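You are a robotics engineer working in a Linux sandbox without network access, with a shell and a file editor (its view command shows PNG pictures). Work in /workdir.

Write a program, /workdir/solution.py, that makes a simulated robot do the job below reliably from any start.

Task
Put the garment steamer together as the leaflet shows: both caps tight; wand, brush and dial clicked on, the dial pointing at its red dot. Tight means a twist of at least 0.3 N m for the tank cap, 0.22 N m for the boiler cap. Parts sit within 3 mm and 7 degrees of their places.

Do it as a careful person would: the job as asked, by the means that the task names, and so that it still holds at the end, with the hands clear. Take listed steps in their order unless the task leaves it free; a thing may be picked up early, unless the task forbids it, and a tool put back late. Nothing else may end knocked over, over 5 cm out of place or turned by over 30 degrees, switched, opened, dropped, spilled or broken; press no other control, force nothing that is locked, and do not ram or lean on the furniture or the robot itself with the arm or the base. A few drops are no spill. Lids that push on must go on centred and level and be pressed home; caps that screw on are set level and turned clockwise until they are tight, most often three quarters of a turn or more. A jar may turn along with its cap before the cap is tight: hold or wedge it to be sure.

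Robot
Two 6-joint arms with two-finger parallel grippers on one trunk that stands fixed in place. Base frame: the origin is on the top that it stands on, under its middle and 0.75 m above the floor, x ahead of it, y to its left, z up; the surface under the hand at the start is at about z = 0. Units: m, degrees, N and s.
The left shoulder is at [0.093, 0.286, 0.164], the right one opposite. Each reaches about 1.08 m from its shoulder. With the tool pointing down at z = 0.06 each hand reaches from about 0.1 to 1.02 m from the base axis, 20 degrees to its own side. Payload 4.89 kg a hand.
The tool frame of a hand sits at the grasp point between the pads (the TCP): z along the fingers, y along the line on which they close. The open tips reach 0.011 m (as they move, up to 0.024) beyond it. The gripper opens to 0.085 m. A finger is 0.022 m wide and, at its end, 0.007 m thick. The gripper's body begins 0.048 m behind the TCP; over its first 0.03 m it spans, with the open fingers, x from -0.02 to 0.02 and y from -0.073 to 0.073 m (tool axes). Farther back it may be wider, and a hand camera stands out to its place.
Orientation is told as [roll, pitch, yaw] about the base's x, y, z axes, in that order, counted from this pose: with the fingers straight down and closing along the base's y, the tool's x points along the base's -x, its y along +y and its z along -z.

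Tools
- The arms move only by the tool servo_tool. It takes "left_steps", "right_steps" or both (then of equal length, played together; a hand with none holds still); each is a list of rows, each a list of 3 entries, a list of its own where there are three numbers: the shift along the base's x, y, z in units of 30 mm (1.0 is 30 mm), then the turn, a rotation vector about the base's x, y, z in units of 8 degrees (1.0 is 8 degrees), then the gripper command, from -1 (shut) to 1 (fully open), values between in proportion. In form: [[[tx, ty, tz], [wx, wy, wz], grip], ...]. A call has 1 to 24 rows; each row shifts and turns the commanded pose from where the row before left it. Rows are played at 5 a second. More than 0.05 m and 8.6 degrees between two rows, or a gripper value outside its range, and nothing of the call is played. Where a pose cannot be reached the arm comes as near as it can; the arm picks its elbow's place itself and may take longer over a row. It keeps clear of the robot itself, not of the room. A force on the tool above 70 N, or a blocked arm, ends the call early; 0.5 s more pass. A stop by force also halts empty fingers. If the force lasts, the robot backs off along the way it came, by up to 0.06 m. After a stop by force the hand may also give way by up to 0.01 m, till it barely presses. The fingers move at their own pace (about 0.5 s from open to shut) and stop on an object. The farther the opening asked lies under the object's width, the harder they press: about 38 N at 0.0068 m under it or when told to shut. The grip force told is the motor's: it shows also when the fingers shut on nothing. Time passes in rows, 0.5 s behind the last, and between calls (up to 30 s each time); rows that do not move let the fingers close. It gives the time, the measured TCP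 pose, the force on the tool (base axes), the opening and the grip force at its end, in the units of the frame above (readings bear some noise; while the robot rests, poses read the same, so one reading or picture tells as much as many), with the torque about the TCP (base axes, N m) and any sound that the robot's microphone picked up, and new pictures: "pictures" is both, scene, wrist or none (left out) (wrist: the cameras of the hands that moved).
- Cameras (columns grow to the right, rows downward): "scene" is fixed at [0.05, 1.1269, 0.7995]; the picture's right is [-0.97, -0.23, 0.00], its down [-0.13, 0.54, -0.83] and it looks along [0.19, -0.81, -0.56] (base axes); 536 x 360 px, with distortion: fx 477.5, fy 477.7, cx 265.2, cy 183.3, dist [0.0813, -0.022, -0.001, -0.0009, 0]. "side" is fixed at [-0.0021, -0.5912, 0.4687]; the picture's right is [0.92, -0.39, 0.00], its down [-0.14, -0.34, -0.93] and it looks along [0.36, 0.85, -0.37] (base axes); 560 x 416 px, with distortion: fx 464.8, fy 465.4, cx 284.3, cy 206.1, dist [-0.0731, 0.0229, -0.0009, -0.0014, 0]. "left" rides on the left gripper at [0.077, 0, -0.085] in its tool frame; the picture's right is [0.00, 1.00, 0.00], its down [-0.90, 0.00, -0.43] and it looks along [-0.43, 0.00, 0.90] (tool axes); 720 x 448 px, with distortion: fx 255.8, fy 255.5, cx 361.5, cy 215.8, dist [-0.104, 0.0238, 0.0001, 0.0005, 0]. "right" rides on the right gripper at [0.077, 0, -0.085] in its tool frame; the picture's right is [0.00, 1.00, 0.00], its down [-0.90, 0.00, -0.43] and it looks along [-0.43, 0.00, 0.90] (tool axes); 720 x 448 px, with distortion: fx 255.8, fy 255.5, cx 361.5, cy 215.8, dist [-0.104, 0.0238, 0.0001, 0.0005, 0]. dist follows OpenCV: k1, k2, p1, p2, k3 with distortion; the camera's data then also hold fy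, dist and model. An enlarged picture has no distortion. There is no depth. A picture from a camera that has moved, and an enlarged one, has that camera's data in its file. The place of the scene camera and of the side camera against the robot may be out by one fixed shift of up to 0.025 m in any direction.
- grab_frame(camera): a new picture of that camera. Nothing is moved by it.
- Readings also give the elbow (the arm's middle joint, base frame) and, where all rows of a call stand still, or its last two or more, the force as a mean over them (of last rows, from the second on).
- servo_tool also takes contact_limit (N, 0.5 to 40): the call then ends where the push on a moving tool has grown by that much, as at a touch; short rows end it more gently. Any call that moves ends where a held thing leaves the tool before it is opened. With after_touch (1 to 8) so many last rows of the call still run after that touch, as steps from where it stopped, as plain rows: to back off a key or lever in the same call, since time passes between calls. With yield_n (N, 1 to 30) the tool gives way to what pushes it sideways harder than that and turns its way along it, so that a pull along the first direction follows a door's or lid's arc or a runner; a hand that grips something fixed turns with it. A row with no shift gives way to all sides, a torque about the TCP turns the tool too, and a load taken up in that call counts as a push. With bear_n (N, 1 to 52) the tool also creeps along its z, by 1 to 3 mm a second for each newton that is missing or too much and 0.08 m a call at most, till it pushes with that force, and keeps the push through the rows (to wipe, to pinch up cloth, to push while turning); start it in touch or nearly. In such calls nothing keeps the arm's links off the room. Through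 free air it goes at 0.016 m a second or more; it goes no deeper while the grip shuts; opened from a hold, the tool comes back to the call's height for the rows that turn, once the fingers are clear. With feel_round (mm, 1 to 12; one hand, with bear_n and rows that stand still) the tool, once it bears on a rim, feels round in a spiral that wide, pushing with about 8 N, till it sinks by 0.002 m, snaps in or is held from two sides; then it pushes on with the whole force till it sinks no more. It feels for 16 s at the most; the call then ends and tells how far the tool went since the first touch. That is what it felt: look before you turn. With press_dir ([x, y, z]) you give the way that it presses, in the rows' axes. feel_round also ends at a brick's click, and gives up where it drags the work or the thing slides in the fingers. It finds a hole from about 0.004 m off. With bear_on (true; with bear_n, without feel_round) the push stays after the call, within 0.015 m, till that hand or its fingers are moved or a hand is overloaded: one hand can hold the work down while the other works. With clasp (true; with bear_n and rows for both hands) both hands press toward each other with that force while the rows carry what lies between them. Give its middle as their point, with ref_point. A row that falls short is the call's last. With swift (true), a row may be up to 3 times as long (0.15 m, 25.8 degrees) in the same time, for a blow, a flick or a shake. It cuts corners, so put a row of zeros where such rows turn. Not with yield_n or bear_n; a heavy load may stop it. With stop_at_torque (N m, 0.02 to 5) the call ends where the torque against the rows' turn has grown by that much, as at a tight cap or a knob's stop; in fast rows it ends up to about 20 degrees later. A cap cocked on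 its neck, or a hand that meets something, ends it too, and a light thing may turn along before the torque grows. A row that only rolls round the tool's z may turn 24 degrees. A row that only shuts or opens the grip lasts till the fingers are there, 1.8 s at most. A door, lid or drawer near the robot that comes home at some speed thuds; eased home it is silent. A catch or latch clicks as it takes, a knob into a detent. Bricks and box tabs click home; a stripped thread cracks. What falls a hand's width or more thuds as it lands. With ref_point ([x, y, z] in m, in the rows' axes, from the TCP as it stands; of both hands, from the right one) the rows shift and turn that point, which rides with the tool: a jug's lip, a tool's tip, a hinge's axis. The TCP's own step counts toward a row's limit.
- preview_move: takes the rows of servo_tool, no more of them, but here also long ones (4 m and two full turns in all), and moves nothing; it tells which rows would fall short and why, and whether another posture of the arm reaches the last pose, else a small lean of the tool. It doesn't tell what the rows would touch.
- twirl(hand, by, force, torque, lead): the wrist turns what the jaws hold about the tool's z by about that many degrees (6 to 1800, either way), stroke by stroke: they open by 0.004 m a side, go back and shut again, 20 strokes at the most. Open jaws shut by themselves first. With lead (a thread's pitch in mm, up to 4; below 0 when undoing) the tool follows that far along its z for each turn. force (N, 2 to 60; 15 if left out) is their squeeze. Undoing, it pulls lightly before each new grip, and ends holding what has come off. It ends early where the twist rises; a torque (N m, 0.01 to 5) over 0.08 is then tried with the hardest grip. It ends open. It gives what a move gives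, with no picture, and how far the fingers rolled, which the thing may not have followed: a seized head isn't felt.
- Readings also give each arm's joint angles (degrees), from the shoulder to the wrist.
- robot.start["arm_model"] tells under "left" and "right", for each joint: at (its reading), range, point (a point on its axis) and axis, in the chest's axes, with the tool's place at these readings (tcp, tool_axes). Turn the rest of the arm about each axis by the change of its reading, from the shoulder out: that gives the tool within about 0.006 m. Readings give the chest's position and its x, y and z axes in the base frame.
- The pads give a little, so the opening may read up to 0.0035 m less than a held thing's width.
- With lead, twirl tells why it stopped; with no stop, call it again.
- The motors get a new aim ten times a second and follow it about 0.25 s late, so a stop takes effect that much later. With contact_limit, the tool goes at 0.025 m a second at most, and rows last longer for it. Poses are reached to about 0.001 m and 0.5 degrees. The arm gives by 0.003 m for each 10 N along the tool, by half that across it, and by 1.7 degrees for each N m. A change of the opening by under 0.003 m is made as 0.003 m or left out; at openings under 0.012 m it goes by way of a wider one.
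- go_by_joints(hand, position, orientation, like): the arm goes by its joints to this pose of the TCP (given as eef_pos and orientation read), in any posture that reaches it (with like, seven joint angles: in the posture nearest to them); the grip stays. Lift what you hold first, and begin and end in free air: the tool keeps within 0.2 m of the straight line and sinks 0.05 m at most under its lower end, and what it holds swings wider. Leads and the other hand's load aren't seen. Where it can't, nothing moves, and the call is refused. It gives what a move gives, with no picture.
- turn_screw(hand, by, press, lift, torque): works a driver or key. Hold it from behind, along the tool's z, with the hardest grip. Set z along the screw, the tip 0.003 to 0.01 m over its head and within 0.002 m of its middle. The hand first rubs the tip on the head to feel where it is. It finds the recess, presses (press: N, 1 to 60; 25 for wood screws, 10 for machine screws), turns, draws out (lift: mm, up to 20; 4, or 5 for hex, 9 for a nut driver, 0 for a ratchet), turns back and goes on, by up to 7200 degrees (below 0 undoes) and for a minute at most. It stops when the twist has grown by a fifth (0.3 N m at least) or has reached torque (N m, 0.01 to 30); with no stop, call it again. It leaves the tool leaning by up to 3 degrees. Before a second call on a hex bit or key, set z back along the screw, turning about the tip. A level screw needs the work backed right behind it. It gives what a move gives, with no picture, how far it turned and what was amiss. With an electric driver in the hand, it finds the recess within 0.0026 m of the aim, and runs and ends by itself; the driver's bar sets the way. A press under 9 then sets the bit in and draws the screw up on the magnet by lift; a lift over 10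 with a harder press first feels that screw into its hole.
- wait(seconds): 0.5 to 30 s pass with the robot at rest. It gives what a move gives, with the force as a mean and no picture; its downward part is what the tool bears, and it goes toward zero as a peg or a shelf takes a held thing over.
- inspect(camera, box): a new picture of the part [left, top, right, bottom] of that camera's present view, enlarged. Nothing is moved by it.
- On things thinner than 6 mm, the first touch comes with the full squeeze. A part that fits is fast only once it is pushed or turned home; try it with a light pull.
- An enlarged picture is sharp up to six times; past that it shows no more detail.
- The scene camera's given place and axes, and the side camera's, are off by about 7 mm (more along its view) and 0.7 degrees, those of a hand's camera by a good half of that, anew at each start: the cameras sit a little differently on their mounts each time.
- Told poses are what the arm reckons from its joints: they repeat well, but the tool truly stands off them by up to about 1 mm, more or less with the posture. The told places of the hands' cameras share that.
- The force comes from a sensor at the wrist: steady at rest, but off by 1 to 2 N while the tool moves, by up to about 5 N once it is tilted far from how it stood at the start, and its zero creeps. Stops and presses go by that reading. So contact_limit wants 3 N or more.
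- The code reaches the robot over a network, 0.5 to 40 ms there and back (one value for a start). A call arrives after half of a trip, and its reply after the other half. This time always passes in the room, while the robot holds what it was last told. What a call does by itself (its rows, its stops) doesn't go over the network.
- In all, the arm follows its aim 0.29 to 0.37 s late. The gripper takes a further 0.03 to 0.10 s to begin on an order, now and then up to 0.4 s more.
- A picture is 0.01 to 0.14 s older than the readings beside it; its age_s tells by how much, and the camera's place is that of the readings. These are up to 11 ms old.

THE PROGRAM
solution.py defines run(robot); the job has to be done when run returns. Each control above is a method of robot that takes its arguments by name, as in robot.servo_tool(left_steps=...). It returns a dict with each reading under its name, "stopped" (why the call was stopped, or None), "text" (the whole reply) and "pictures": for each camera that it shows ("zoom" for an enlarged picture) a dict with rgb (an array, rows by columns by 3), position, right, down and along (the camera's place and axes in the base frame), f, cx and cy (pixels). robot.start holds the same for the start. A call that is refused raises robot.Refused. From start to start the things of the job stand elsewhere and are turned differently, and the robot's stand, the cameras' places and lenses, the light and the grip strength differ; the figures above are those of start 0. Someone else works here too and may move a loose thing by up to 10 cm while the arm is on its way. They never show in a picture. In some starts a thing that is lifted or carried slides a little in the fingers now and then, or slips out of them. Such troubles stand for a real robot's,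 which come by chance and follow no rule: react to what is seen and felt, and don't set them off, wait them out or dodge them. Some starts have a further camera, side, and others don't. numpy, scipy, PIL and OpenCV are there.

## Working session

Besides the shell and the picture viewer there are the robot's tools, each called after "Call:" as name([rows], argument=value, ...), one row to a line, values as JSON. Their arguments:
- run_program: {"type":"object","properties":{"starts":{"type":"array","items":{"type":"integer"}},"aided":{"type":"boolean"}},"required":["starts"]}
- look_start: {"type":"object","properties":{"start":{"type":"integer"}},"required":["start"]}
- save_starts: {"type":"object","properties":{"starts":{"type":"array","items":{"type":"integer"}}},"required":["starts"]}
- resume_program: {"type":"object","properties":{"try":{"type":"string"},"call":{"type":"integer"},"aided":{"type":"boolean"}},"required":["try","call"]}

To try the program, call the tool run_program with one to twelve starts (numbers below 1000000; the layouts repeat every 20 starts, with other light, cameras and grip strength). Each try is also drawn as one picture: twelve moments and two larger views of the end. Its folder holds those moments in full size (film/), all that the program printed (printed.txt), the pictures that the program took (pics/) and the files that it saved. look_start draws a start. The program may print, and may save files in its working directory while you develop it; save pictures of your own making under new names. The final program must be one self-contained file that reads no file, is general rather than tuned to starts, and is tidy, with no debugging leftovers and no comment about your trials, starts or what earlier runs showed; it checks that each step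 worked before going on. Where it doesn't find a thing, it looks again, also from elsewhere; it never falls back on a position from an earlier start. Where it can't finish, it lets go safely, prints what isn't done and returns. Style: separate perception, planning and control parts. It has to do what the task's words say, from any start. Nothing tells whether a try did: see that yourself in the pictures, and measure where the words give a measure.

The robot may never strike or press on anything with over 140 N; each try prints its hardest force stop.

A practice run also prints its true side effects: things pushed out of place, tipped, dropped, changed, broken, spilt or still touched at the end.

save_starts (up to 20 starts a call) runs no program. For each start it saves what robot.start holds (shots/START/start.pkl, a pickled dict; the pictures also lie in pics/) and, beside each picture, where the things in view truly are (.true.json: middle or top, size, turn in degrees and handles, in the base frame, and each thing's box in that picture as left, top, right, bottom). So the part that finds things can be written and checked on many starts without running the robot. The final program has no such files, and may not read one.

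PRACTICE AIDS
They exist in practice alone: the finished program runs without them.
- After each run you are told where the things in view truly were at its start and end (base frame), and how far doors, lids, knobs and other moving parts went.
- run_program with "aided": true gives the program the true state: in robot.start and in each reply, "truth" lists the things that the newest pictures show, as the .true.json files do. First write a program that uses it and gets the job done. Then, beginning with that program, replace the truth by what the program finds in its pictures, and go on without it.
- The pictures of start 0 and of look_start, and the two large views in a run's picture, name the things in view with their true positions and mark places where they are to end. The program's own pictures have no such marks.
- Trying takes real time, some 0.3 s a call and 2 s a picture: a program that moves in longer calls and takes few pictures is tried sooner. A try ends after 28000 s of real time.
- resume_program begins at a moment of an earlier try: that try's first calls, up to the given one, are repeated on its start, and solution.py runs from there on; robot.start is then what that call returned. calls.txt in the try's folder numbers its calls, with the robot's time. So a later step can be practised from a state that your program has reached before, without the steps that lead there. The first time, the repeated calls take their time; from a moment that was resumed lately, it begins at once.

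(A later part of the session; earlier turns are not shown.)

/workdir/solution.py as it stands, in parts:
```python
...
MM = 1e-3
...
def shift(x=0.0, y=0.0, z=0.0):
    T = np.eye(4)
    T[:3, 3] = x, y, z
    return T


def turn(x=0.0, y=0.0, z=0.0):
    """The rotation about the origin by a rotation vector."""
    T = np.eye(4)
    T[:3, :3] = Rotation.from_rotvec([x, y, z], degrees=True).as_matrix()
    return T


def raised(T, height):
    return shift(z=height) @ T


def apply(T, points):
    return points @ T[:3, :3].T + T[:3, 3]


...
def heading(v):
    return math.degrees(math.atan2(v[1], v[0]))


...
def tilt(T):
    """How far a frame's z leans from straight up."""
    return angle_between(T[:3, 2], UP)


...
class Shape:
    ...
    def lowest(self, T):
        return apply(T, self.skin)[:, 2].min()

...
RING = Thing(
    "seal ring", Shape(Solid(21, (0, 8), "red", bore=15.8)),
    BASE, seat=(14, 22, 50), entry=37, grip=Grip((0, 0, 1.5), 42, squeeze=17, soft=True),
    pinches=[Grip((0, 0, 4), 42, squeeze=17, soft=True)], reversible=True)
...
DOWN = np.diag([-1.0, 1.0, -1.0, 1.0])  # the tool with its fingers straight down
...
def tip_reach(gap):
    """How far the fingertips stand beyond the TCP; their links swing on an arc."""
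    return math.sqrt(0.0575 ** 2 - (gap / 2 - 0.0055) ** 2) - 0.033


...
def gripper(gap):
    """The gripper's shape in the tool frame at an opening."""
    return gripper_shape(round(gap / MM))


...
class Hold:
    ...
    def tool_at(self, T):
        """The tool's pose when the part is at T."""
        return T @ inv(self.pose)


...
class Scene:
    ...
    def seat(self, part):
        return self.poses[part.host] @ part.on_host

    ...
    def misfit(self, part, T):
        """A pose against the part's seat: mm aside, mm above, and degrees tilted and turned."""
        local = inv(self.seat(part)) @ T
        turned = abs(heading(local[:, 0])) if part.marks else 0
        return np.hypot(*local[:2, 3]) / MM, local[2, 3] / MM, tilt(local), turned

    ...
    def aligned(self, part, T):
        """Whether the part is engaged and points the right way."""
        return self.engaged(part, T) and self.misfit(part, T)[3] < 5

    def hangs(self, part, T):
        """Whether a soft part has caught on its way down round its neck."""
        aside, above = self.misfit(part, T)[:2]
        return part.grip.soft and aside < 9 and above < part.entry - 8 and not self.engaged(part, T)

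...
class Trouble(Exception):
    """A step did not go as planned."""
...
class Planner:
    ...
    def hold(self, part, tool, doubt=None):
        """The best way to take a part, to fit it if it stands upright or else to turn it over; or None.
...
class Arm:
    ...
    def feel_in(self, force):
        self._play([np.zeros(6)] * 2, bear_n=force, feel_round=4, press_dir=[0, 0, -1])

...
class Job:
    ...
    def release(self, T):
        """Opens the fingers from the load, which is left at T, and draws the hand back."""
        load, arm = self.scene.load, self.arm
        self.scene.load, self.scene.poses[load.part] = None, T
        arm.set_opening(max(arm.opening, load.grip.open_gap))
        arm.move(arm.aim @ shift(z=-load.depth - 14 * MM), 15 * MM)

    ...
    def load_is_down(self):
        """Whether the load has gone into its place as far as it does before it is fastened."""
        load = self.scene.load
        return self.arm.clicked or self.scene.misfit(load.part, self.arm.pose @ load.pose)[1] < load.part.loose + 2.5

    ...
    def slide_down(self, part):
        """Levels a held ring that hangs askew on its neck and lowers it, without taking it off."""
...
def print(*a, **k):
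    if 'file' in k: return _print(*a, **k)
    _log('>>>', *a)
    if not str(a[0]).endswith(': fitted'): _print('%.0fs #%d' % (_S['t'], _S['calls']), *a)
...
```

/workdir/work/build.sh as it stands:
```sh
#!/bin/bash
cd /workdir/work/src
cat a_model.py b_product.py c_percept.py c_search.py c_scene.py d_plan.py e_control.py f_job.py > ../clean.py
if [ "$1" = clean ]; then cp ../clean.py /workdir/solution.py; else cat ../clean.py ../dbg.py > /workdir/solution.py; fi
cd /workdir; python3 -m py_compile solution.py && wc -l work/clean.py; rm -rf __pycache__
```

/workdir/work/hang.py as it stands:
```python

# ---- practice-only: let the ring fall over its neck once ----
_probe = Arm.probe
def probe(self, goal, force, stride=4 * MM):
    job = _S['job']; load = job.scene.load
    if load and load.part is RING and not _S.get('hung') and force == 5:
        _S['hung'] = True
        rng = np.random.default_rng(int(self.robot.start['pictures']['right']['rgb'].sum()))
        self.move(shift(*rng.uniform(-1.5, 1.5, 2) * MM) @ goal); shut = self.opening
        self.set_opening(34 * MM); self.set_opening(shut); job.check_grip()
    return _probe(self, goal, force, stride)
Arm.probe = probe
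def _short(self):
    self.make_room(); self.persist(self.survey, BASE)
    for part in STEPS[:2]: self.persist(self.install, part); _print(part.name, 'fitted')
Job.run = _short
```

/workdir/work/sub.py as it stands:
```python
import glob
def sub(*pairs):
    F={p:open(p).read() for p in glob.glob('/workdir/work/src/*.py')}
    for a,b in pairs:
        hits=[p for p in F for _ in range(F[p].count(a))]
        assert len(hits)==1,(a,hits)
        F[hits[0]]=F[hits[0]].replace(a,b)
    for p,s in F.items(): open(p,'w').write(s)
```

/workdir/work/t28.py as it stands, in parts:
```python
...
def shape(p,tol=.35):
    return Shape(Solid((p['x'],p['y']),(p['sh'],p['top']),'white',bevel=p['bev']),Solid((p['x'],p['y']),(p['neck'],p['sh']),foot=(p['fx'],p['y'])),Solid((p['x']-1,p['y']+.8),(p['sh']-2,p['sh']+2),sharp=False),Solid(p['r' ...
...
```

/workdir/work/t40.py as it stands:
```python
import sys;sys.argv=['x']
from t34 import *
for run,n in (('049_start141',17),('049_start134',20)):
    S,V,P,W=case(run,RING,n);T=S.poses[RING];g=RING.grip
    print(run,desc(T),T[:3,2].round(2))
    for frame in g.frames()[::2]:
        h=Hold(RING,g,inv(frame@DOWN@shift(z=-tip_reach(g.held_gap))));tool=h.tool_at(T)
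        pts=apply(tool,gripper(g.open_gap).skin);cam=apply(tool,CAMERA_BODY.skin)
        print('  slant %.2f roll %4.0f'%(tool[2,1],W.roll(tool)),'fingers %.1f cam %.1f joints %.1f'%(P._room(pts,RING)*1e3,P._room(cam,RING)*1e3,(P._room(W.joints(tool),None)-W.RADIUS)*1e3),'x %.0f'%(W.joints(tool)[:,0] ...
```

```bash
cd /workdir/work; python3 - <<'E'
from sub import sub
sub(('''        """Levels a held ring that hangs askew on its neck and lowers it, without taking it off."""
        load, arm = self.scene.load, self.arm
        home = shift(*self.scene.seat(part)[:3, 3]) @ turn(z=heading((arm.pose @ load.pose)[:, 0]))
        load.rest = None
        arm.probe(load.tool_at(raised(home, (part.entry - 10) * MM)), 15, 2 * MM)
        if arm.probe(load.tool_at(raised(home, -4 * MM)), 5, 3 * MM) and not self.load_is_down():
            arm.feel_in(12)
''','''        """Levels a held ring that hangs askew on its neck and lowers it; there it does not give in the fingers."""
        load, arm = self.scene.load, self.arm
        T = arm.pose @ load.pose
        if arm.gap < (load.grip.width - 4) * MM:
            self.release(T)
            raise Trouble("the fingers missed it")
        home = shift(*self.scene.seat(part)[:3, 3]) @ turn(z=heading(T[:, 0]))
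        arm.probe(load.tool_at(raised(home, (part.entry - 10) * MM)), 15, 2 * MM)
        arm.probe(load.tool_at(raised(home, -4 * MM)), 5, 3 * MM)
        if self.scene.misfit(part, arm.pose @ load.pose)[1] > 12:
            arm.feel_in(12)
'''),
('''            if scene.hangs(part, self.arm.pose @ scene.load.pose):
                self.slide_down(part)
            if scene.load.rest is None:
''','''            T = self.arm.pose @ scene.load.pose
            if scene.load.rest is None or scene.hangs(part, T):
'''),
('''        fresh = not scene.aligned(part, self.arm.pose @ scene.load.pose)
        if fresh:
''','''        fresh = not scene.aligned(part, T)
        if scene.hangs(part, T):
            self.slide_down(part)
        elif fresh:
'''),
('''    shut, opened = gripper(grip.held_gap), gripper(grip.open_gap)
''','''    shut, opened = gripper(grip.held_gap), gripper(grip.open_gap)
    floor = -6 * MM if grip.soft else MM  # a soft part may be let go a little above its place
'''),
('''shut.lowest(trial.tool_at(hold.rest)) > MM''','''shut.lowest(trial.tool_at(hold.rest)) > floor'''))
E
./build.sh; cat >> t40.py <<'E'
    h=P.hold(RING,shift(.3,0,.2)@DOWN);print('lean %.0f depth %.1f'%(180-tilt(h.tool_at(T)),h.depth*1e3),'tips past centre %.1f'%((tip_reach(.042)-apply(h.pose,RING.shape.middle)[2])*1e3),'slant %.2f'%h.tool_at(T)[2,1])
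E
python3 t40.py | grep -v "^  slant"; cat hang.py >> ../solution.py
```

```text
1764 work/clean.py
049_start141 (306.7 126.3 69.9 yaw 116.8 tilt 38.4) [0.55 0.29 0.78]
lean 20 depth 14.4 tips past centre 4.3 slant -0.01
049_start134 (242.6 119.1 65.8 yaw -54.6 tilt 24.8) [-0.31 -0.28  0.91]
lean 7 depth 14.7 tips past centre 4.3 slant -0.06
```

Call:
run_program(starts=[141,131,134,142])

```text
start 141: the program ran to its end; ended at 182 s after 106 calls; force stops 0; side effects: none; picture: runs/050_start141/film.png
truly, at the start (base frame, m): steamer base middle [0.322, 0.104, 0.036], turned 71.0 degrees; limescale trap middle [0.245, 0.328, 0.032], turned -90.0 degrees; seal ring middle [0.221, -0.084, 0.008], turned -92.0 degrees; water tank middle [0.415, 0.3, 0.045], turned -90.0 degrees; filter cartridge middle [0.33, 0.326, 0.039], turned -90.0 degrees; boiler cap middle [0.293, -0.086, 0.022], turned -92.0 degrees; steam dial middle [0.211, 0.282, 0.012], turned -140.0 degrees; tank cap middle [0.285, 0.28, 0.02], turned -90.0 degrees; steam wand middle [0.429, -0.09, 0.072], turned -92.0 degrees; fabric brush middle [0.361, -0.088, 0.013], turned -92.0 degrees; front flap middle [0.575, 0.523, 0.379], turned to 0.0 degrees (shut 0.0, open 90.0); front flap middle [0.57, 0.533, 0.295], turned to 0.0 degrees (shut 0.0, open 90.0); front flap middle [0.569, 0.506, 0.462], turned to 0.0 degrees (shut 0.0, open 90.0); front flap middle [0.572, 0.537, 0.211], turned to 0.0 degrees (shut 0.0, open 90.0); front flap middle [0.569, 0.498, 0.546], turned to 0.0 degrees (shut 0.0, open 90.0); mailer box lid middle [0.718, 0.533, 0.334], turned to -0.0 degrees (shut 0.0, open 112.0)
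truly, at the end (base frame, m): steamer base middle [0.322, 0.104, 0.036], turned 71.0 degrees; limescale trap middle [0.306, 0.124, 0.06], turned -99.0 degrees; seal ring middle [0.305, 0.125, 0.054], turned -39.0 degrees; water tank middle [0.415, 0.3, 0.045], turned -90.0 degrees; filter cartridge middle [0.33, 0.326, 0.039], turned -90.0 degrees; boiler cap middle [0.293, -0.086, 0.022], turned -92.0 degrees; steam dial middle [0.211, 0.282, 0.012], turned -140.0 degrees; tank cap middle [0.285, 0.28, 0.02], turned -90.0 degrees; steam wand middle [0.429, -0.09, 0.072], turned -92.0 degrees; fabric brush middle [0.361, -0.088, 0.013], turned -92.0 degrees; tank tray middle [0.325, 0.3, 0.012], turned -90.0 degrees; wand tray middle [0.329, -0.087, 0.011], turned -92.0 degrees; front flap middle [0.579, 0.165, 0.127], turned to 0.0 degrees (shut 0.0, open 90.0); front flap middle [0.573, 0.166, 0.043], turned to 0.0 degrees (shut 0.0, open 90.0); steamer leaflet middle [0.69, 0.108, 0.3], turned -90.0 degrees; bagged navy top middle [0.317, 0.527, 0.032], turned -88.0 degrees
truly, parts that move: front flap turns from 0 (shut) to 90 (open) degrees: 0 at the start, 0 to 0 on the way, 0 at the end; front flap turns from 0 (shut) to 90 (open) degrees: 0 at the start, 0 to 0 on the way, 0 at the end; front flap turns from 0 (shut) to 90 (open) degrees: 0 at the start, 0 to 0 on the way, 0 at the end; front flap turns from 0 (shut) to 90 (open) degrees: 0 at the start, 0 to 0 on the way, 0 at the end; front flap turns from 0 (shut) to 90 (open) degrees: 0 at the start, 0 to 0 on the way, 0 at the end; mailer box lid turns from 0 (shut) to 112 (open) degrees: -0 at the start, -0 to -0 on the way, -0 at the end; front flap turns from 0 (shut) to 90 (open) degrees: 0 at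 the start, 0 to 0 on the way, 0 at the end; front flap turns from 0 (shut) to 90 (open) degrees: 0 at the start, 0 to 0 on the way, 0 at the end
limescale trap fitted
113s #76 seal ring: it is not properly in the fingers
seal ring fitted
182s #106 Not done: boiler cap, dial, water tank, filter, tank cap, wand, brush

start 131: the program ran to its end; ended at 178 s after 106 calls; force stops 0; side effects: none; picture: runs/050_start131/film.png
truly, at the start (base frame, m): steamer base middle [0.206, 0.009, 0.036], turned 173.0 degrees; limescale trap middle [0.245, 0.228, 0.032], turned -90.0 degrees; seal ring middle [0.224, -0.187, 0.008], turned -90.0 degrees; water tank middle [0.415, 0.2, 0.045], turned -90.0 degrees; filter cartridge middle [0.33, 0.226, 0.039], turned -90.0 degrees; boiler cap middle [0.296, -0.188, 0.022], turned -90.0 degrees; steam dial middle [0.211, 0.182, 0.012], turned -140.0 degrees; tank cap middle [0.285, 0.18, 0.02], turned -90.0 degrees; steam wand middle [0.432, -0.188, 0.072], turned -90.0 degrees; fabric brush middle [0.364, -0.188, 0.013], turned -90.0 degrees; steamer leaflet middle [0.69, 0.008, 0.3], turned -90.0 degrees; front flap middle [0.579, 0.065, 0.127], turned to 0.0 degrees (shut 0.0, open 90.0); dust flap middle [0.73, -0.103, 0.132], turned to 0.0 degrees (shut 0.0, open 60.0); front flap middle [0.57, 0.433, 0.295], turned to 0.0 degrees (shut 0.0, open 90.0); front flap middle [0.575, 0.423, 0.379], turned to 0.0 degrees (shut 0.0, open 90.0); ribbon middle [0.661, -0.175, 0.001], its own corners [[0.726, -0.146, 0.001], [0.725, -0.197, 0.001], [0.72, -0.215, 0.001], [0.728, -0.164, 0.001]], 100% lying open
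truly, at the end (base frame, m): steamer base middle [0.206, 0.009, 0.036], turned 173.0 degrees; limescale trap middle [0.19, -0.011, 0.06], turned -97.0 degrees; seal ring middle [0.188, -0.011, 0.054], turned -67.0 degrees; water tank middle [0.415, 0.2, 0.045], turned -90.0 degrees; filter cartridge middle [0.33, 0.226, 0.039], turned -90.0 degrees; boiler cap middle [0.296, -0.188, 0.022], turned -90.0 degrees; steam dial middle [0.211, 0.182, 0.012], turned -140.0 degrees; tank cap middle [0.285, 0.18, 0.02], turned -90.0 degrees; steam wand middle [0.432, -0.188, 0.072], turned -90.0 degrees; fabric brush middle [0.364, -0.188, 0.013], turned -90.0 degrees; wand tray middle [0.332, -0.188, 0.011], turned -90.0 degrees; tank tray middle [0.325, 0.2, 0.012], turned -90.0 degrees; front flap middle [0.579, 0.065, 0.127], turned to 0.0 degrees (shut 0.0, open 90.0); front flap middle [0.573, 0.066, 0.043], turned to 0.0 degrees (shut 0.0, open 90.0)
truly, parts that move: front flap turns from 0 (shut) to 90 (open) degrees: 0 at the start, 0 to 0 on the way, 0 at the end; dust flap turns from 0 (shut) to 60 (open) degrees: 0 at the start, 0 to 0 on the way, 0 at the end; front flap turns from 0 (shut) to 90 (open) degrees: 0 at the start, 0 to 0 on the way, 0 at the end; front flap turns from 0 (shut) to 90 (open) degrees: 0 at the start, 0 to 0 on the way, 0 at the end; front flap turns from 0 (shut) to 90 (open) degrees: 0 at the start, 0 to 0 on the way, 0 at the end; front flap turns from 0 (shut) to 90 (open) degrees: 0 at the start, 0 to 0 on the way, 0 at the end; front flap turns from 0 (shut) to 90 (open) degrees: 0 at the start, 0 to 0 on the way, 0 at the end; front flap turns from 0 (shut) to 90 (open) degrees: 0 at the start, 0 to 0 on the way, 0 at the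 end
limescale trap fitted
114s #77 seal ring: it is not properly in the fingers
seal ring fitted
178s #106 Not done: boiler cap, dial, water tank, filter, tank cap, wand, brush

start 134: the program ran to its end; ended at 171 s after 104 calls; force stops 0; side effects: none; picture: runs/050_start134/film.png
truly, at the start (base frame, m): steamer base middle [0.259, 0.1, 0.036], turned 74.0 degrees; limescale trap middle [0.245, 0.328, 0.032], turned -90.0 degrees; seal ring middle [0.227, -0.09, 0.008], turned -89.0 degrees; water tank middle [0.415, 0.3, 0.045], turned -90.0 degrees; filter cartridge middle [0.33, 0.326, 0.039], turned -90.0 degrees; boiler cap middle [0.299, -0.089, 0.022], turned -89.0 degrees; steam dial middle [0.211, 0.282, 0.012], turned -140.0 degrees; tank cap middle [0.285, 0.28, 0.02], turned -90.0 degrees; steam wand middle [0.435, -0.087, 0.072], turned -89.0 degrees; fabric brush middle [0.366, -0.088, 0.013], turned -89.0 degrees; steamer leaflet middle [0.69, 0.108, 0.3], turned -90.0 degrees; front flap middle [0.57, 0.533, 0.295], turned to 0.0 degrees (shut 0.0, open 90.0); front flap middle [0.572, 0.537, 0.211], turned to 0.0 degrees (shut 0.0, open 90.0); front flap middle [0.575, 0.523, 0.379], turned to 0.0 degrees (shut 0.0, open 90.0); front flap middle [0.578, 0.54, 0.127], turned to 0.0 degrees (shut 0.0, open 90.0); dust flap middle [0.73, -0.003, 0.132], turned to 0.0 degrees (shut 0.0, open 60.0)
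truly, at the end (base frame, m): steamer base middle [0.259, 0.1, 0.036], turned 74.0 degrees; limescale trap middle [0.242, 0.12, 0.06], turned -96.0 degrees; seal ring middle [0.241, 0.119, 0.054], turned -42.0 degrees; water tank middle [0.415, 0.3, 0.045], turned -90.0 degrees; filter cartridge middle [0.33, 0.326, 0.039], turned -90.0 degrees; boiler cap middle [0.299, -0.089, 0.022], turned -89.0 degrees; steam dial middle [0.211, 0.282, 0.012], turned -140.0 degrees; tank cap middle [0.285, 0.28, 0.02], turned -90.0 degrees; steam wand middle [0.435, -0.087, 0.072], turned -89.0 degrees; fabric brush middle [0.366, -0.088, 0.013], turned -89.0 degrees; tank tray middle [0.325, 0.3, 0.012], turned -90.0 degrees; wand tray middle [0.335, -0.088, 0.011], turned -89.0 degrees; front flap middle [0.579, 0.165, 0.127], turned to 0.0 degrees (shut 0.0, open 90.0); front flap middle [0.573, 0.166, 0.043], turned to 0.0 degrees (shut 0.0, open 90.0); bagged navy top middle [0.317, 0.527, 0.032], turned -88.0 degrees
truly, parts that move: front flap turns from 0 (shut) to 90 (open) degrees: 0 at the start, 0 to 0 on the way, 0 at the end; front flap turns from 0 (shut) to 90 (open) degrees: 0 at the start, 0 to 0 on the way, 0 at the end; front flap turns from 0 (shut) to 90 (open) degrees: 0 at the start, 0 to 0 on the way, 0 at the end; front flap turns from 0 (shut) to 90 (open) degrees: 0 at the start, 0 to 0 on the way, 0 at the end; dust flap turns from 0 (shut) to 60 (open) degrees: 0 at the start, 0 to 0 on the way, 0 at the end; front flap turns from 0 (shut) to 90 (open) degrees: 0 at the start, 0 to 0 on the way, 0 at the end; front flap turns from 0 (shut) to 90 (open) degrees: 0 at the start, 0 to 0 on the way, 0 at the end; front flap turns from 0 (shut) to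 90 (open) degrees: 0 at the start, 0 to 0 on the way, 0 at the end
limescale trap fitted
110s #76 seal ring: it is not properly in the fingers
seal ring fitted
171s #104 Not done: boiler cap, dial, water tank, filter, tank cap, wand, brush

start 142: the program ran to its end; ended at 180 s after 106 calls; force stops 0; side effects: none; picture: runs/050_start142/film.png
truly, at the start (base frame, m): steamer base middle [0.294, 0.108, 0.036], turned -108.0 degrees; limescale trap middle [0.245, 0.328, 0.032], turned -90.0 degrees; seal ring middle [0.217, -0.1, 0.008], turned -90.0 degrees; water tank middle [0.415, 0.3, 0.045], turned -90.0 degrees; filter cartridge middle [0.33, 0.326, 0.039], turned -90.0 degrees; boiler cap middle [0.289, -0.1, 0.022], turned -90.0 degrees; steam dial middle [0.211, 0.282, 0.012], turned -140.0 degrees; tank cap middle [0.285, 0.28, 0.02], turned -90.0 degrees; steam wand middle [0.425, -0.1, 0.072], turned -90.0 degrees; fabric brush middle [0.357, -0.1, 0.013], turned -90.0 degrees; front flap middle [0.57, 0.533, 0.295], turned to 0.0 degrees (shut 0.0, open 90.0); front flap middle [0.575, 0.523, 0.379], turned to 0.0 degrees (shut 0.0, open 90.0); front flap middle [0.572, 0.537, 0.211], turned to 0.0 degrees (shut 0.0, open 90.0); front flap middle [0.569, 0.506, 0.462], turned to 0.0 degrees (shut 0.0, open 90.0); front flap middle [0.578, 0.54, 0.127], turned to 0.0 degrees (shut 0.0, open 90.0); steamer leaflet middle [0.69, 0.108, 0.3], turned -90.0 degrees
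truly, at the end (base frame, m): steamer base middle [0.294, 0.108, 0.036], turned -108.0 degrees; limescale trap middle [0.311, 0.088, 0.06], turned -109.0 degrees; seal ring middle [0.31, 0.088, 0.054], turned -70.0 degrees; water tank middle [0.415, 0.3, 0.045], turned -90.0 degrees; filter cartridge middle [0.33, 0.326, 0.039], turned -90.0 degrees; boiler cap middle [0.289, -0.1, 0.022], turned -90.0 degrees; steam dial middle [0.211, 0.282, 0.012], turned -140.0 degrees; tank cap middle [0.285, 0.28, 0.02], turned -90.0 degrees; steam wand middle [0.425, -0.1, 0.072], turned -90.0 degrees; fabric brush middle [0.357, -0.1, 0.013], turned -90.0 degrees; wand tray middle [0.325, -0.1, 0.011], turned -90.0 degrees; tank tray middle [0.325, 0.3, 0.012], turned -90.0 degrees; front flap middle [0.579, 0.165, 0.127], turned to 0.0 degrees (shut 0.0, open 90.0); front flap middle [0.573, 0.166, 0.043], turned to 0.0 degrees (shut 0.0, open 90.0); steamer leaflet middle [0.69, 0.108, 0.3], turned -90.0 degrees; ribbon middle [0.661, -0.075, 0.001], its own corners [[0.726, -0.046, 0.001], [0.725, -0.098, 0.001], [0.72, -0.115, 0.001], [0.728, -0.064, 0.001]], 100% lying open
truly, parts that move: front flap turns from 0 (shut) to 90 (open) degrees: 0 at the start, 0 to 0 on the way, 0 at the end; front flap turns from 0 (shut) to 90 (open) degrees: 0 at the start, 0 to 0 on the way, 0 at the end; front flap turns from 0 (shut) to 90 (open) degrees: 0 at the start, 0 to 0 on the way, 0 at the end; front flap turns from 0 (shut) to 90 (open) degrees: 0 at the start, 0 to 0 on the way, 0 at the end; front flap turns from 0 (shut) to 90 (open) degrees: 0 at the start, 0 to 0 on the way, 0 at the end; front flap turns from 0 (shut) to 90 (open) degrees: 0 at the start, 0 to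 0 on the way, 0 at the end; front flap turns from 0 (shut) to 90 (open) degrees: 0 at the start, 0 to 0 on the way, 0 at the end; front flap turns from 0 (shut) to 90 (open) degrees: 0 at the start, 0 to 0 on the way, 0 at the end
limescale trap fitted
112s #76 seal ring: it is not properly in the fingers
seal ring fitted
180s #106 Not done: boiler cap, dial, water tank, filter, tank cap, wand, brush
```

```bash
cd /workdir/work; cp -r src src_v8; ./build.sh; wc -l clean.py ../solution.py; cat build.sh; tail -30 ../solution.py; awk 'length>120' clean.py | wc -l
```

```text
1764 work/clean.py
  1764 clean.py
  1844 ../solution.py
  3608 total
#!/bin/bash
cd /workdir/work/src
cat a_model.py b_product.py c_percept.py c_search.py c_scene.py d_plan.py e_control.py f_job.py > ../clean.py
if [ "$1" = clean ]; then cp ../clean.py /workdir/solution.py; else cat ../clean.py ../dbg.py > /workdir/solution.py; fi
cd /workdir; python3 -m py_compile solution.py && wc -l work/clean.py; rm -rf __pycache__
    _S['n'] += 1; _pk.dump(dict(views=[_slim(v) for v in views], poses={t.name: T for t, T in before.items()}, fitted=[t.name for t in s.fitted]), open('survey%03d.pkl' % _S['n'], 'wb'))
    _log('survey', _S['n'], 'missing:', [p.name for p in STEPS if p not in s.poses])
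    for p in STEPS:
        if p in s.poses and s.poses[p] is not before.get(p): _log('  found', p.name, _d(s.poses[p]), round(float(s._judge(p, s.poses[p], views)[0]), 2))
def _host(s, r, before, load, th, views):
    _pk.dump(dict(views=[_slim(v) for v in views], poses={t.name: T for t, T in before.items()}, fitted=[t.name for t in s.fitted]), open('c%03d.pkl' % (_S['n'] + 1), 'wb'))
    W, o = assembly(len(s.fitted)), s.bodies(BASE, *s.fitted); n = _overlay('host', W, s.poses[BASE], views[-1], o)
    _log('host', th.name, r, _d(s.poses[th]), [round(float(agreement(W, s.poses[BASE], [v], o)), 2) for v in views], 'o%d' % n, _true(th))
_wrap(Scene, 'confirm_host', _host); _wrap(Scene, 'confirm', _confirm); _wrap(Scene, 'measure_load', _load); _wrap(Scene, 'find_parts', _parts)
_wrap(Scene, 'calibrate', lambda s, r, *a: _log('calibrate', _d(s.poses[BASE]), None if r is None else ((r[:3, 3] * 1e3).round(1).tolist(), Rotation.from_matrix(r[:3, :3]).as_rotvec(degrees=True).round(2).tolist())))
_wrap(Scene, 'find_base', lambda s, r, *a: _log('find_base', r, _d(s.poses[BASE]) if r else ''))
def _face(s, r, before, load, p, views):
    _S['n'] += 1; _pk.dump(dict(views=[_slim(v) for v in views], poses={t.name: T for t, T in before.items()}, fitted=[t.name for t in s.fitted]), open('c%03d.pkl' % _S['n'], 'wb'))
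    _log('face', p.name, _d(s.poses[p]), 'c%d' % _S['n'], 'contrast %.2f back %.2f' % (r, mark_contrast(p.marks, s.poses[p] @ turn(z=180), views, s.bodies(p))))
_wrap(Scene, 'face', _face)
_measure = measure; _S['m'] = []
def measure(*a, **k):
    r = _measure(*a, **k); _S['m'] = _S['m'][-8:] + [r]; return r
_init = Job.__init__
def _job_init(self, robot): _init(self, robot); _S['job'] = self
Job.__init__ = _job_init
_print = print
def print(*a, **k):
    if 'file' in k: return _print(*a, **k)
    _log('>>>', *a)
    if not str(a[0]).endswith(': fitted'): _print('%.0fs #%d' % (_S['t'], _S['calls']), *a)
_run = run
def run(robot):
    try: _run(_Proxy(robot))
    except Exception: _log(_tb.format_exc()); raise
3
```

```bash
cd /workdir/work; sed -n 1,520p clean.py
```

```text
"""Puts the garment steamer together in the order of its leaflet.

The right arm does the work and sees with its hand camera; the left arm is swung out of the way.
Sections: geometry, the product, perception, planning, control, the job.
Lengths are in metres and angles in degrees; the sizes of parts are written in millimetres.
"""
import collections
import contextlib
import copy
import dataclasses
import functools
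import itertools
import math

import cv2
import numpy as np
from scipy.ndimage import gaussian_filter, maximum_filter
from scipy.spatial.transform import Rotation

# ------------------------------------------------------------------------------------------------
# Geometry
# ------------------------------------------------------------------------------------------------

MM = 1e-3
UP = np.array([0.0, 0.0, 1.0])
inv = np.linalg.inv


def shift(x=0.0, y=0.0, z=0.0):
    T = np.eye(4)
    T[:3, 3] = x, y, z
    return T


def turn(x=0.0, y=0.0, z=0.0):
    """The rotation about the origin by a rotation vector."""
    T = np.eye(4)
    T[:3, :3] = Rotation.from_rotvec([x, y, z], degrees=True).as_matrix()
    return T


def raised(T, height):
    return shift(z=height) @ T


def apply(T, points):
    return points @ T[:3, :3].T + T[:3, 3]


def unit(v):
    return v / np.maximum(np.linalg.norm(v, axis=-1, keepdims=True), 1e-12)


def heading(v):
    return math.degrees(math.atan2(v[1], v[0]))


def wrap(angle):
    return (angle + 180) % 360 - 180


def angle_between(a, b):
    return math.degrees(math.acos(np.clip(unit(a) @ unit(b), -1, 1)))


def tilt(T):
    """How far a frame's z leans from straight up."""
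    return angle_between(T[:3, 2], UP)


def levelled(T, pivot):
    """The pose set upright about a point of its own frame."""
    return shift(*apply(T, pivot)) @ turn(z=heading(T[:, 0])) @ shift(*-pivot)


def rotation_vector(T):
    return Rotation.from_matrix(T[:3, :3]).as_rotvec(degrees=True)


class Solid:
    """An upright block: round if `half` is a radius, rectangular if it is two half sizes.

    `foot` is its half size at the bottom if it tapers, `bore` that of a hole from the top, and
    `hollow` the half size and depth of one from below. `bevel` and `lead` are the chamfers of the top's
    outer and inner edge. A block that is not `sharp` hides and obstructs, but has no edges to measure.
    """

    def __init__(self, half, z, colour=None, at=(0, 0), foot=None, bore=None, hollow=None, bevel=0.0, lead=0.0,
                 sharp=True):
        self.half = np.atleast_1d(half) * MM
        self.foot = self.half if foot is None else np.atleast_1d(foot) * MM
        self.bore = None if bore is None else np.atleast_1d(bore) * MM
        self.hollow = None if hollow is None else (np.atleast_1d(hollow[0]) * MM, hollow[1] * MM)
        self.round = len(self.half) == 1
        self.low, self.high = z[0] * MM, z[1] * MM
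        self.at = np.array(at) * MM
        self.bevel, self.lead = bevel * MM, lead * MM
        self.colour, self.sharp = colour, sharp

    def moved(self, offset):
        solid = copy.copy(self)
        solid.at, solid.low, solid.high = self.at + offset[:2], self.low + offset[2], self.high + offset[2]
        return solid

    def _half_at(self, z):
        if self.foot is self.half:
            return self.half
        share = np.clip((np.asarray(z) - self.low) / (self.high - self.low), 0, 1)
        return self.foot + share[..., None] * (self.half - self.foot)

    def _beyond(self, xy, half):
        if self.round:
            return np.hypot(xy[..., 0], xy[..., 1]) - half[..., 0]
        return np.maximum(np.abs(xy[..., 0]) - half[..., 0], np.abs(xy[..., 1]) - half[..., 1])

    def distance(self, points):
        """How far the points lie outside the block at least; negative inside."""
        xy, z = points[..., :2] - self.at, points[..., 2]
        wall = self._beyond(xy, self._half_at(z)) + np.clip(z - self.high + self.bevel, 0, self.bevel)
        outside = np.maximum(wall, np.maximum(self.low - z, z - self.high))
        if self.bore is not None:
            chamfer = np.clip(z - self.high + self.lead, 0, self.lead)
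            outside = np.maximum(outside, chamfer - self._beyond(xy, self.bore))
        if self.hollow:
            outside = np.maximum(outside, np.minimum(-self._beyond(xy, self.hollow[0]), self.low + self.hollow[1] - z))
        return outside

    def _loop(self, half, z, spacing, extent=1.0):
        """Points and tangents along a level outline; `extent` under 1 leaves out the corners."""
        if self.round:
            count = int(np.clip(2 * np.pi * half[0] / spacing, 12, 72))
            a = np.arange(count) * 2 * np.pi / count
            xy, along = half * np.c_[np.cos(a), np.sin(a)], np.c_[-np.sin(a), np.cos(a)]
        else:
            sx, sy = (np.linspace(-extent, extent, int(np.clip(2 * h / spacing + 1.5, 3, 20))) for h in half)
            xy = half * np.concatenate([np.c_[sx, 0 * sx + side] for side in (-1, 1)]
                                       + [np.c_[0 * sy + side, sy] for side in (-1, 1)])
            along = np.repeat(np.eye(2), [2 * len(sx), 2 * len(sy)], axis=0)
        return np.c_[self.at + xy, np.full(len(xy), z)], np.c_[along, np.zeros(len(xy))]

    def edges(self, eye, spacing):
        """Points and tangents of the creases, and of the outline as seen from `eye`."""
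        loops = [(self.half, self.high - self.bevel)]
        if self.high > self.low:
            loops.append((self.foot, self.low))
        if self.bevel:
            loops.append((self.half - self.bevel, self.high))
        if self.bore is not None:
            loops += [(self.bore, self.high - self.lead), (self.bore, self.low)]
        if self.lead:
            loops.append((self.bore + self.lead, self.high))
        if self.hollow:
            loops += [(self.hollow[0], self.low), (self.hollow[0], self.low + self.hollow[1])]
        lines = [self._loop(half, z, spacing, 0.85) for half, z in loops]
        if self.round:
            towards = eye[:2] - self.at
            middle = math.atan2(towards[1], towards[0])
            aside = math.acos(min(1.0, self.half[0] / max(np.hypot(*towards), 1e-6)))
            corners = [(math.cos(middle + s * aside), math.sin(middle + s * aside)) for s in (-1, 1)]
        else:
            corners = itertools.product((-1, 1), repeat=2)
        share = np.linspace(0.12, 0.88, min(int((self.high - self.low) / spacing), 16))[:, None]
        for corner in corners:
            bottom = np.r_[self.at + self.foot * corner, self.low]
            top = np.r_[self.at + self.half * corner, self.high]
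            lines.append((bottom + share * (top - bottom), np.tile(unit(top - bottom), (len(share), 1))))
        return lines

    def skin(self, spacing):
        """Points spread over the walls and both ends."""
        heights = np.linspace(self.low, self.high - self.bevel, int((self.high - self.low) / spacing) + 2)
        loops = [(self._half_at(z), z) for z in heights]
        for half, z in ((self.foot, self.low), (self.half, self.high)):
            core = np.zeros_like(half) if self.bore is None else self.bore + self.lead
            count = max(int((half - core).min() / spacing), 1)
            loops += [(core + (half - core) * (k + 0.5) / count, z) for k in range(count)]
        return np.concatenate([self._loop(half, z, spacing)[0] for half, z in loops])


class Shape:
    """Blocks that form one rigid body, whose real edges lie within `tolerance` of theirs."""

    def __init__(self, *solids, spacing=4 * MM, tolerance=0.35 * MM):
        self.solids, self.tolerance = solids, tolerance
        skins = [solid.skin(spacing) for solid in solids]
        self.skin = np.concatenate(skins)
        self.under_skin = np.concatenate([skin + 0.07 * (skin.mean(0) - skin) for skin in skins])
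        self.paint = np.concatenate([[solid.colour or ""] * len(s) for solid, s in zip(solids, skins)])
        self.low, self.high = self.skin.min(0), self.skin.max(0)
        self.middle = (self.low + self.high) / 2

    def box(self, T, margin):
        """The corners of a box round the body at pose T."""
        return apply(T, np.array(list(itertools.product(*zip(self.low - margin, self.high + margin)))))

    def lowest(self, T):
        return apply(T, self.skin)[:, 2].min()

    def distance(self, points):
        return np.min([solid.distance(points) for solid in self.solids], axis=0)

    def edges(self, eye, spacing=2 * MM):
        lines = [line for solid in self.solids if solid.sharp for line in solid.edges(eye, spacing)]
        return np.concatenate([p for p, _ in lines]), np.concatenate([t for _, t in lines])


# ------------------------------------------------------------------------------------------------
# The product and the hand
# ------------------------------------------------------------------------------------------------

# Middle hue, half width of the hue and least saturation of each colour.
HUES = {"purple": (282, 38, 0.18), "blue": (218, 12, 0.45), "sky": (205, 12, 0.3),
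        "green": (135, 25, 0.3), "red": (10, 14, 0.5)}
SATURATION, BRIGHTNESS = 1, 2
ALL_ROUND = range(0, 360, 15)


@dataclasses.dataclass
class Marks:
    """Spots that tell a thing's front from the `turns` at which it otherwise looks the same.

    They are lower in one channel than the places `beside` them, face along `normal`, and are looked for
    within `slack` of their places.
    """
    spots: list
    beside: list
    normal: tuple
    channel: int
    turns: tuple = (0, 180)
    slack: int = 1


@dataclasses.dataclass
class Grip:
    """A way to hold a part: the fingertips' middle, the width between them, and the hand's turns.

    The fingers close across the part's axis, or along it if `endwise`.
    """
    tips: tuple
    width: float
    turns: tuple = ALL_ROUND
    squeeze: float = 12
    soft: bool = False
    endwise: bool = False

    @property
    def open_gap(self):
        return (self.width + 11) * MM

    @property
    def held_gap(self):
        return (self.width - self.squeeze * self.soft) * MM

    def frames(self):
        """Frames at the tips in the part's frame, whose y is the line on which the fingers close."""
        return [shift(*np.array(self.tips) * MM) @ turn(z=angle) @ turn(x=90 * self.endwise) for angle in self.turns]


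@dataclasses.dataclass(eq=False)
class Thing:
    """A part, and how it goes onto its host.

    It ends at `seat` in the host's frame. It first meets the host `entry` above that, and rests
    `loose` above it until it is clicked on or screwed to `twist` (N m) on a thread of `pitch`.
    It is fitted by its `grip`, from above; by its `pinches` it is turned over if it has fallen.
    It begins in a `holder` if it has one, and is `reversible` if it goes on either way up.
    """
    name: str
    shape: Shape
    host: "Thing" = None
    seat: tuple = (0, 0, 0)
    entry: float = 0
    loose: float = 0
    grip: Grip = None
    pinches: tuple = ()
    marks: Marks = None
    holder: Shape = None
    reversible: bool = False
    clicks: bool = False
    twist: float = 0
    pitch: float = 0

    @property
    def round(self):
        return self.shape.solids[0].round

    @property
    def on_host(self):
        return shift(*np.array(self.seat) * MM)

    @property
    def on_base(self):
        return self.host.on_base @ self.on_host if self.host else np.eye(4)

    @property
    def spins(self):
        """The turns about its seat with which it may be put on."""
        return [turn(z=angle) for angle in ([0] if self.marks else range(0, 360, 10))]

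    def rests(self):
        """The poses in which it can lie on the level z = 0, upright first."""
        def settled(T):
            return raised(T, -self.shape.lowest(T))

        def on_side(angle):
            leans = [settled(turn(y=90 + lean) @ turn(z=angle)) for lean in range(-18, 19)]
            return min(leans, key=lambda T: apply(T, self.shape.middle)[2])

        if self.reversible:
            return [np.eye(4)]
        return [np.eye(4), settled(turn(y=180)), *map(on_side, range(0, 360, 180 if self.round else 90))]


def dot(radius, angle, colour=None):
    a = math.radians(angle)
    return Solid(radius, (50.15, 50.15), colour, at=(45 + 20.5 * math.cos(a), -30 + 20.5 * math.sin(a)))


BASE = Thing("base", Shape(
    Solid((100, 55), (0, 50), "white", sharp=False),
    Solid((32.8, 46.8), (50, 64), "purple", at=(-60, 0), bore=(28.8, 42.8), lead=2),
    Solid((14.35, 12.35), (50, 68), "purple", at=(74, 22), bore=(9.4, 7.4), lead=2),
    Solid(15, (50, 72), at=(14, 22), bore=9.7, lead=1.2, bevel=0.4),
    Solid(3, (50, 60), at=(45, -30), bevel=1),
    dot(2.7, 180), dot(0.95, 135), dot(1.4, 90), dot(1.9, 45)))

TRAP = Thing(
    "limescale trap",
    Shape(Solid(8.5, (0, 40), "metal"), Solid(13.5, (40, 43), "metal"), Solid(7, (43, 55), "metal", bevel=1)),
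    BASE, seat=(14, 22, 32), entry=40, grip=Grip((0, 0, 45), 14, squeeze=9),
    pinches=[Grip((0, 0, 54), 14), Grip((0, 0, 57), 14), Grip((0, 0, 10), 17), Grip((0, 0, 27), 17)],
    holder=Shape(Solid(12.4, (0, 18), bore=9.2)))

RING = Thing(
    "seal ring", Shape(Solid(21, (0, 8), "red", bore=15.8)),
    BASE, seat=(14, 22, 50), entry=37, grip=Grip((0, 0, 1.5), 42, squeeze=17, soft=True),
    pinches=[Grip((0, 0, 4), 42, squeeze=17, soft=True)], reversible=True)

BOILER_CAP = Thing(
    "boiler cap", Shape(Solid(21, (0, 35), "black", hollow=(17.5, 32), bevel=1.6)),
    BASE, seat=(14, 22, 58), entry=29, loose=6, grip=Grip((0, 0, 15), 42), pinches=[Grip((0, 0, 17.5), 42)],
    twist=0.22, pitch=2)

DIAL = Thing(
    "dial",
    Shape(Solid(15, (0, 16), "purple", hollow=(3.3, 10), bevel=1.3), Solid((7, 1.4), (16.6, 16.6), at=(-7.5, 0))),
    BASE, seat=(45, -30, 51), entry=9, loose=1, grip=Grip((0, 0, 6), 30), pinches=[Grip((0, 0, 8), 30)], clicks=True,
    marks=Marks([(-x, 0, 16) for x in range(3, 13)], [(0, 4, 0), (0, -4, 0)], (0, 0, 1), SATURATION,
                turns=range(0, 360, 4)))

TANK = Thing(
    "water tank",
    Shape(Solid((28, 42), (0, 70), "sky"), Solid(18, (70, 82), "sky", bore=13.2, lead=1, bevel=0.4),
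          tolerance=0.7 * MM),
    BASE, seat=(-60, 0, 50), entry=14, grip=Grip((0, 0, 50), 56, turns=(90, 270)),
    pinches=[Grip((0, 0, 41), 56, turns=(90, 270)),
             *(Grip((0, y, 35), 70, turns=(90, 270), endwise=True) for y in (-33, 33))],
    marks=Marks([(x, -42, z) for x in range(-6, 7) for z in (27.8, 41, 54.3)], [(0, 0, 4), (0, 0, -4)],
                (0, -1, 0), SATURATION, slack=2))

FILTER = Thing(
    "filter", Shape(Solid(12, (0, 55)), Solid(16.5, (55, 58), "green"), Solid(7, (58, 70), "green", bevel=1)),
    TANK, seat=(0, 0, 27), entry=55, grip=Grip((0, 0, 60), 14, squeeze=9),
    pinches=[Grip((0, 0, 69), 14), Grip((0, 0, 72), 14), Grip((0, 0, 14), 24), Grip((0, 0, 42), 24)],
    holder=Shape(Solid(16, (0, 19), bore=12.7)))

TANK_CAP = Thing(
    "tank cap", Shape(Solid(23, (0, 31), "blue", hollow=(19.5, 28), bevel=1.5)),
    TANK, seat=(0, 0, 71), entry=26, loose=6, grip=Grip((0, 0, 11), 46), pinches=[Grip((0, 0, 15.5), 46)],
    twist=0.3, pitch=3)

WAND = Thing(
    "wand",
    Shape(Solid((40, 15.8), (99, 133.3), "white"), Solid((40, 15.8), (77, 99), foot=(13.5, 15.8)),
          Solid((39, 16.6), (97, 101), sharp=False),  # covers the seam between these two, which are flush
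          Solid(14, (19, 77), "purple"), Solid((9, 7), (0, 19), sharp=False), tolerance=0.7 * MM),
    BASE, seat=(74, 22, 50), entry=18, loose=1.4, grip=Grip((0, 0, 110), 32, turns=(0, 180)), clicks=True,
    pinches=[*(Grip((0, 0, z), 28) for z in (40, 50, 62)), Grip((0, 0, 108), 32, turns=(0, 180))],
    marks=Marks([(x, -16.5, 107.5) for x in range(-25, 26, 10)] + [(x, -16.5, 95.5) for x in (-10, 0, 10)],
                [(5, 0, 0), (-5, 0, 0)], (0, -1, 0), BRIGHTNESS, slack=3),
    holder=Shape(Solid((14, 12), (0, 17), bore=(9.6, 7.6))))

BRUSH = Thing(
    "brush",
    Shape(Solid((43.4, 19.5), (0, 17.3), "purple", hollow=((40.5, 16.5), 13)),
          Solid((39, 4.6), (2, 14), "black", at=(0, -24), sharp=False)),
    WAND, seat=(0, 0, 121), entry=14, loose=1, grip=Grip((0, -4.5, 6), 48, turns=(0, 180)), clicks=True,
    pinches=[Grip((0, -4.5, 8.6), 48, turns=(0, 180)),
             *(Grip((x, 0, 8.6), 17.3, turns=(0, 180), endwise=True) for x in (-34, 34))],
    marks=Marks([(x, -25, 13) for x in range(-34, 35, 2)], [(0, 20, 5)], (0, 0, 1), BRIGHTNESS))

STEPS = (TRAP, RING, BOILER_CAP, DIAL, TANK, FILTER, TANK_CAP, WAND, BRUSH)


@functools.lru_cache(None)
def assembly(count):
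    """The shape of the base with the first parts fitted to it."""
    solids = [solid.moved(thing.on_base[:3, 3]) for thing in (BASE, *STEPS[:count]) for solid in thing.shape.solids]
    return Shape(*solids, tolerance=(0.7 if count else 0.35) * MM)


FULL_GAP = 85 * MM
DOWN = np.diag([-1.0, 1.0, -1.0, 1.0])  # the tool with its fingers straight down
CAMERA_AT = np.array([77, 0, -85]) * MM
CAMERA_BODY = Shape(Solid((30, 22), (-130, -76), at=(80, 0)), spacing=8 * MM)


def tip_reach(gap):
    """How far the fingertips stand beyond the TCP; their links swing on an arc."""
    return math.sqrt(0.0575 ** 2 - (gap / 2 - 0.0055) ** 2) - 0.033


@functools.lru_cache(None)
def gripper_shape(gap_mm):
    half, tip = gap_mm / 2, tip_reach(gap_mm * MM) / MM
    finger = [(11.3, 0, 7.6, tip - 38, tip), (12, 7, 14, tip - 38, tip - 8), (14, 7, 24, tip - 45, tip - 24),
              (20, 2, 32, -95, tip - 38)]
    blocks = [Solid((x, (outer - inner) / 2), (back, front), at=(0, side * (half + (inner + outer) / 2)))
              for x, inner, outer, back, front in finger for side in (-1, 1)]
    return Shape(*blocks, Solid((20, 25), (-80, -48)), Solid(42, (-200, -78)), spacing=6 * MM)


def gripper(gap):
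    """The gripper's shape in the tool frame at an opening."""
    return gripper_shape(round(gap / MM))


@dataclasses.dataclass
class Hold:
    """A part as it sits in the fingers: `pose` is in the tool frame.

    If it is not to be fitted from this hold, `rest` is the pose in which it is to be put down.
    """
    part: Thing
    grip: Grip
    pose: np.ndarray
    rest: np.ndarray = None

    @property
    def rights(self):
        """Whether the part is left upright."""
        return self.rest is None or tilt(self.rest) < 1

    @property
    def depth(self):
        """How far the fingertips reach past the part's near end."""
        skin = apply(self.pose, self.part.shape.skin)
        return tip_reach(self.grip.held_gap) - skin[np.abs(skin[:, 0]) < 14 * MM, 2].min()

    def tool_at(self, T):
        """The tool's pose when the part is at T."""
        return T @ inv(self.pose)


# ------------------------------------------------------------------------------------------------
# Perception
# ------------------------------------------------------------------------------------------------

class View:
    """An enlarged, undistorted picture of the hand camera, with the hand and its load as they stood."""

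    def __init__(self, picture, mount, tint, hand):
        self.rgb = picture["rgb"]
        self.focal = np.array([picture["f"], picture.get("fy", picture["f"])])
        self.centre = np.array([picture["cx"], picture["cy"]])
        u, _, vt = np.linalg.svd(np.c_[picture["right"], picture["down"], picture["along"]])
        self.pose = shift(*picture["position"])
        self.pose[:3, :3] = u @ vt
        self.pose = self.pose @ mount
        self.hand = hand
        self.tones = cv2.GaussianBlur(16 * np.sqrt(self.rgb.astype(np.float32) + 8), (0, 0), 0.8)
        self.balance(tint)

    def balance(self, tint):
        """Takes out the tint that the light and the camera give to white things."""
        rgb = np.minimum(self.rgb / (255 * tint), 1 / tint.max()).astype(np.float32)
        self.hsv = cv2.cvtColor(cv2.GaussianBlur(rgb, (0, 0), 1.2), cv2.COLOR_RGB2HSV)

    @property
    def eye(self):
        return self.pose[:3, 3]

    def pixels(self, points):
        local = apply(inv(self.pose), points)
        return local[..., :2] / np.maximum(local[..., 2:], MM) * self.focal + self.centre

    def inside(self, uv, margin=3):
        return np.all((uv > margin) & (uv < np.array(self.rgb.shape[1::-1]) - 1 - margin), axis=-1)

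    def sees(self, points, bodies):
        """Which points are in the picture and hidden by neither the bodies nor the hand."""
        seen = self.inside(self.pixels(points))
        seen[seen] = unhidden(points[seen], self.eye, [*bodies, *self.hand])
        return seen


def sample(image, uv, method=cv2.INTER_LINEAR):
    grid = np.atleast_2d(uv[..., 0]).astype(np.float32), np.atleast_2d(uv[..., 1]).astype(np.float32)
    values = cv2.remap(image, *grid, method, borderMode=cv2.BORDER_REPLICATE)
    return values.reshape(uv.shape[:-1] + image.shape[2:])


RAY_STEPS = np.r_[np.geomspace(0.6, 12, 9), np.arange(15, 180, 3.0)] * MM


def unhidden(points, eye, bodies):
    """Which points have a free line of sight to the eye. A body is a shape and its pose."""
    length = np.linalg.norm(eye - points, axis=1, keepdims=True)
    rays = points[:, None] + unit(eye - points)[:, None] * np.minimum(RAY_STEPS, length)[..., None]
    free = np.ones(len(points), bool)
    for shape, T in bodies:
        local = apply(inv(T), rays)
        near = np.all((local > shape.low - MM) & (local < shape.high + MM), axis=2) & free[:, None]
        if near.any():
            free[np.nonzero(near)[0][shape.distance(local[near]) < -0.03 * MM]] = False
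    return free


def ramp(value, zero, one):
```

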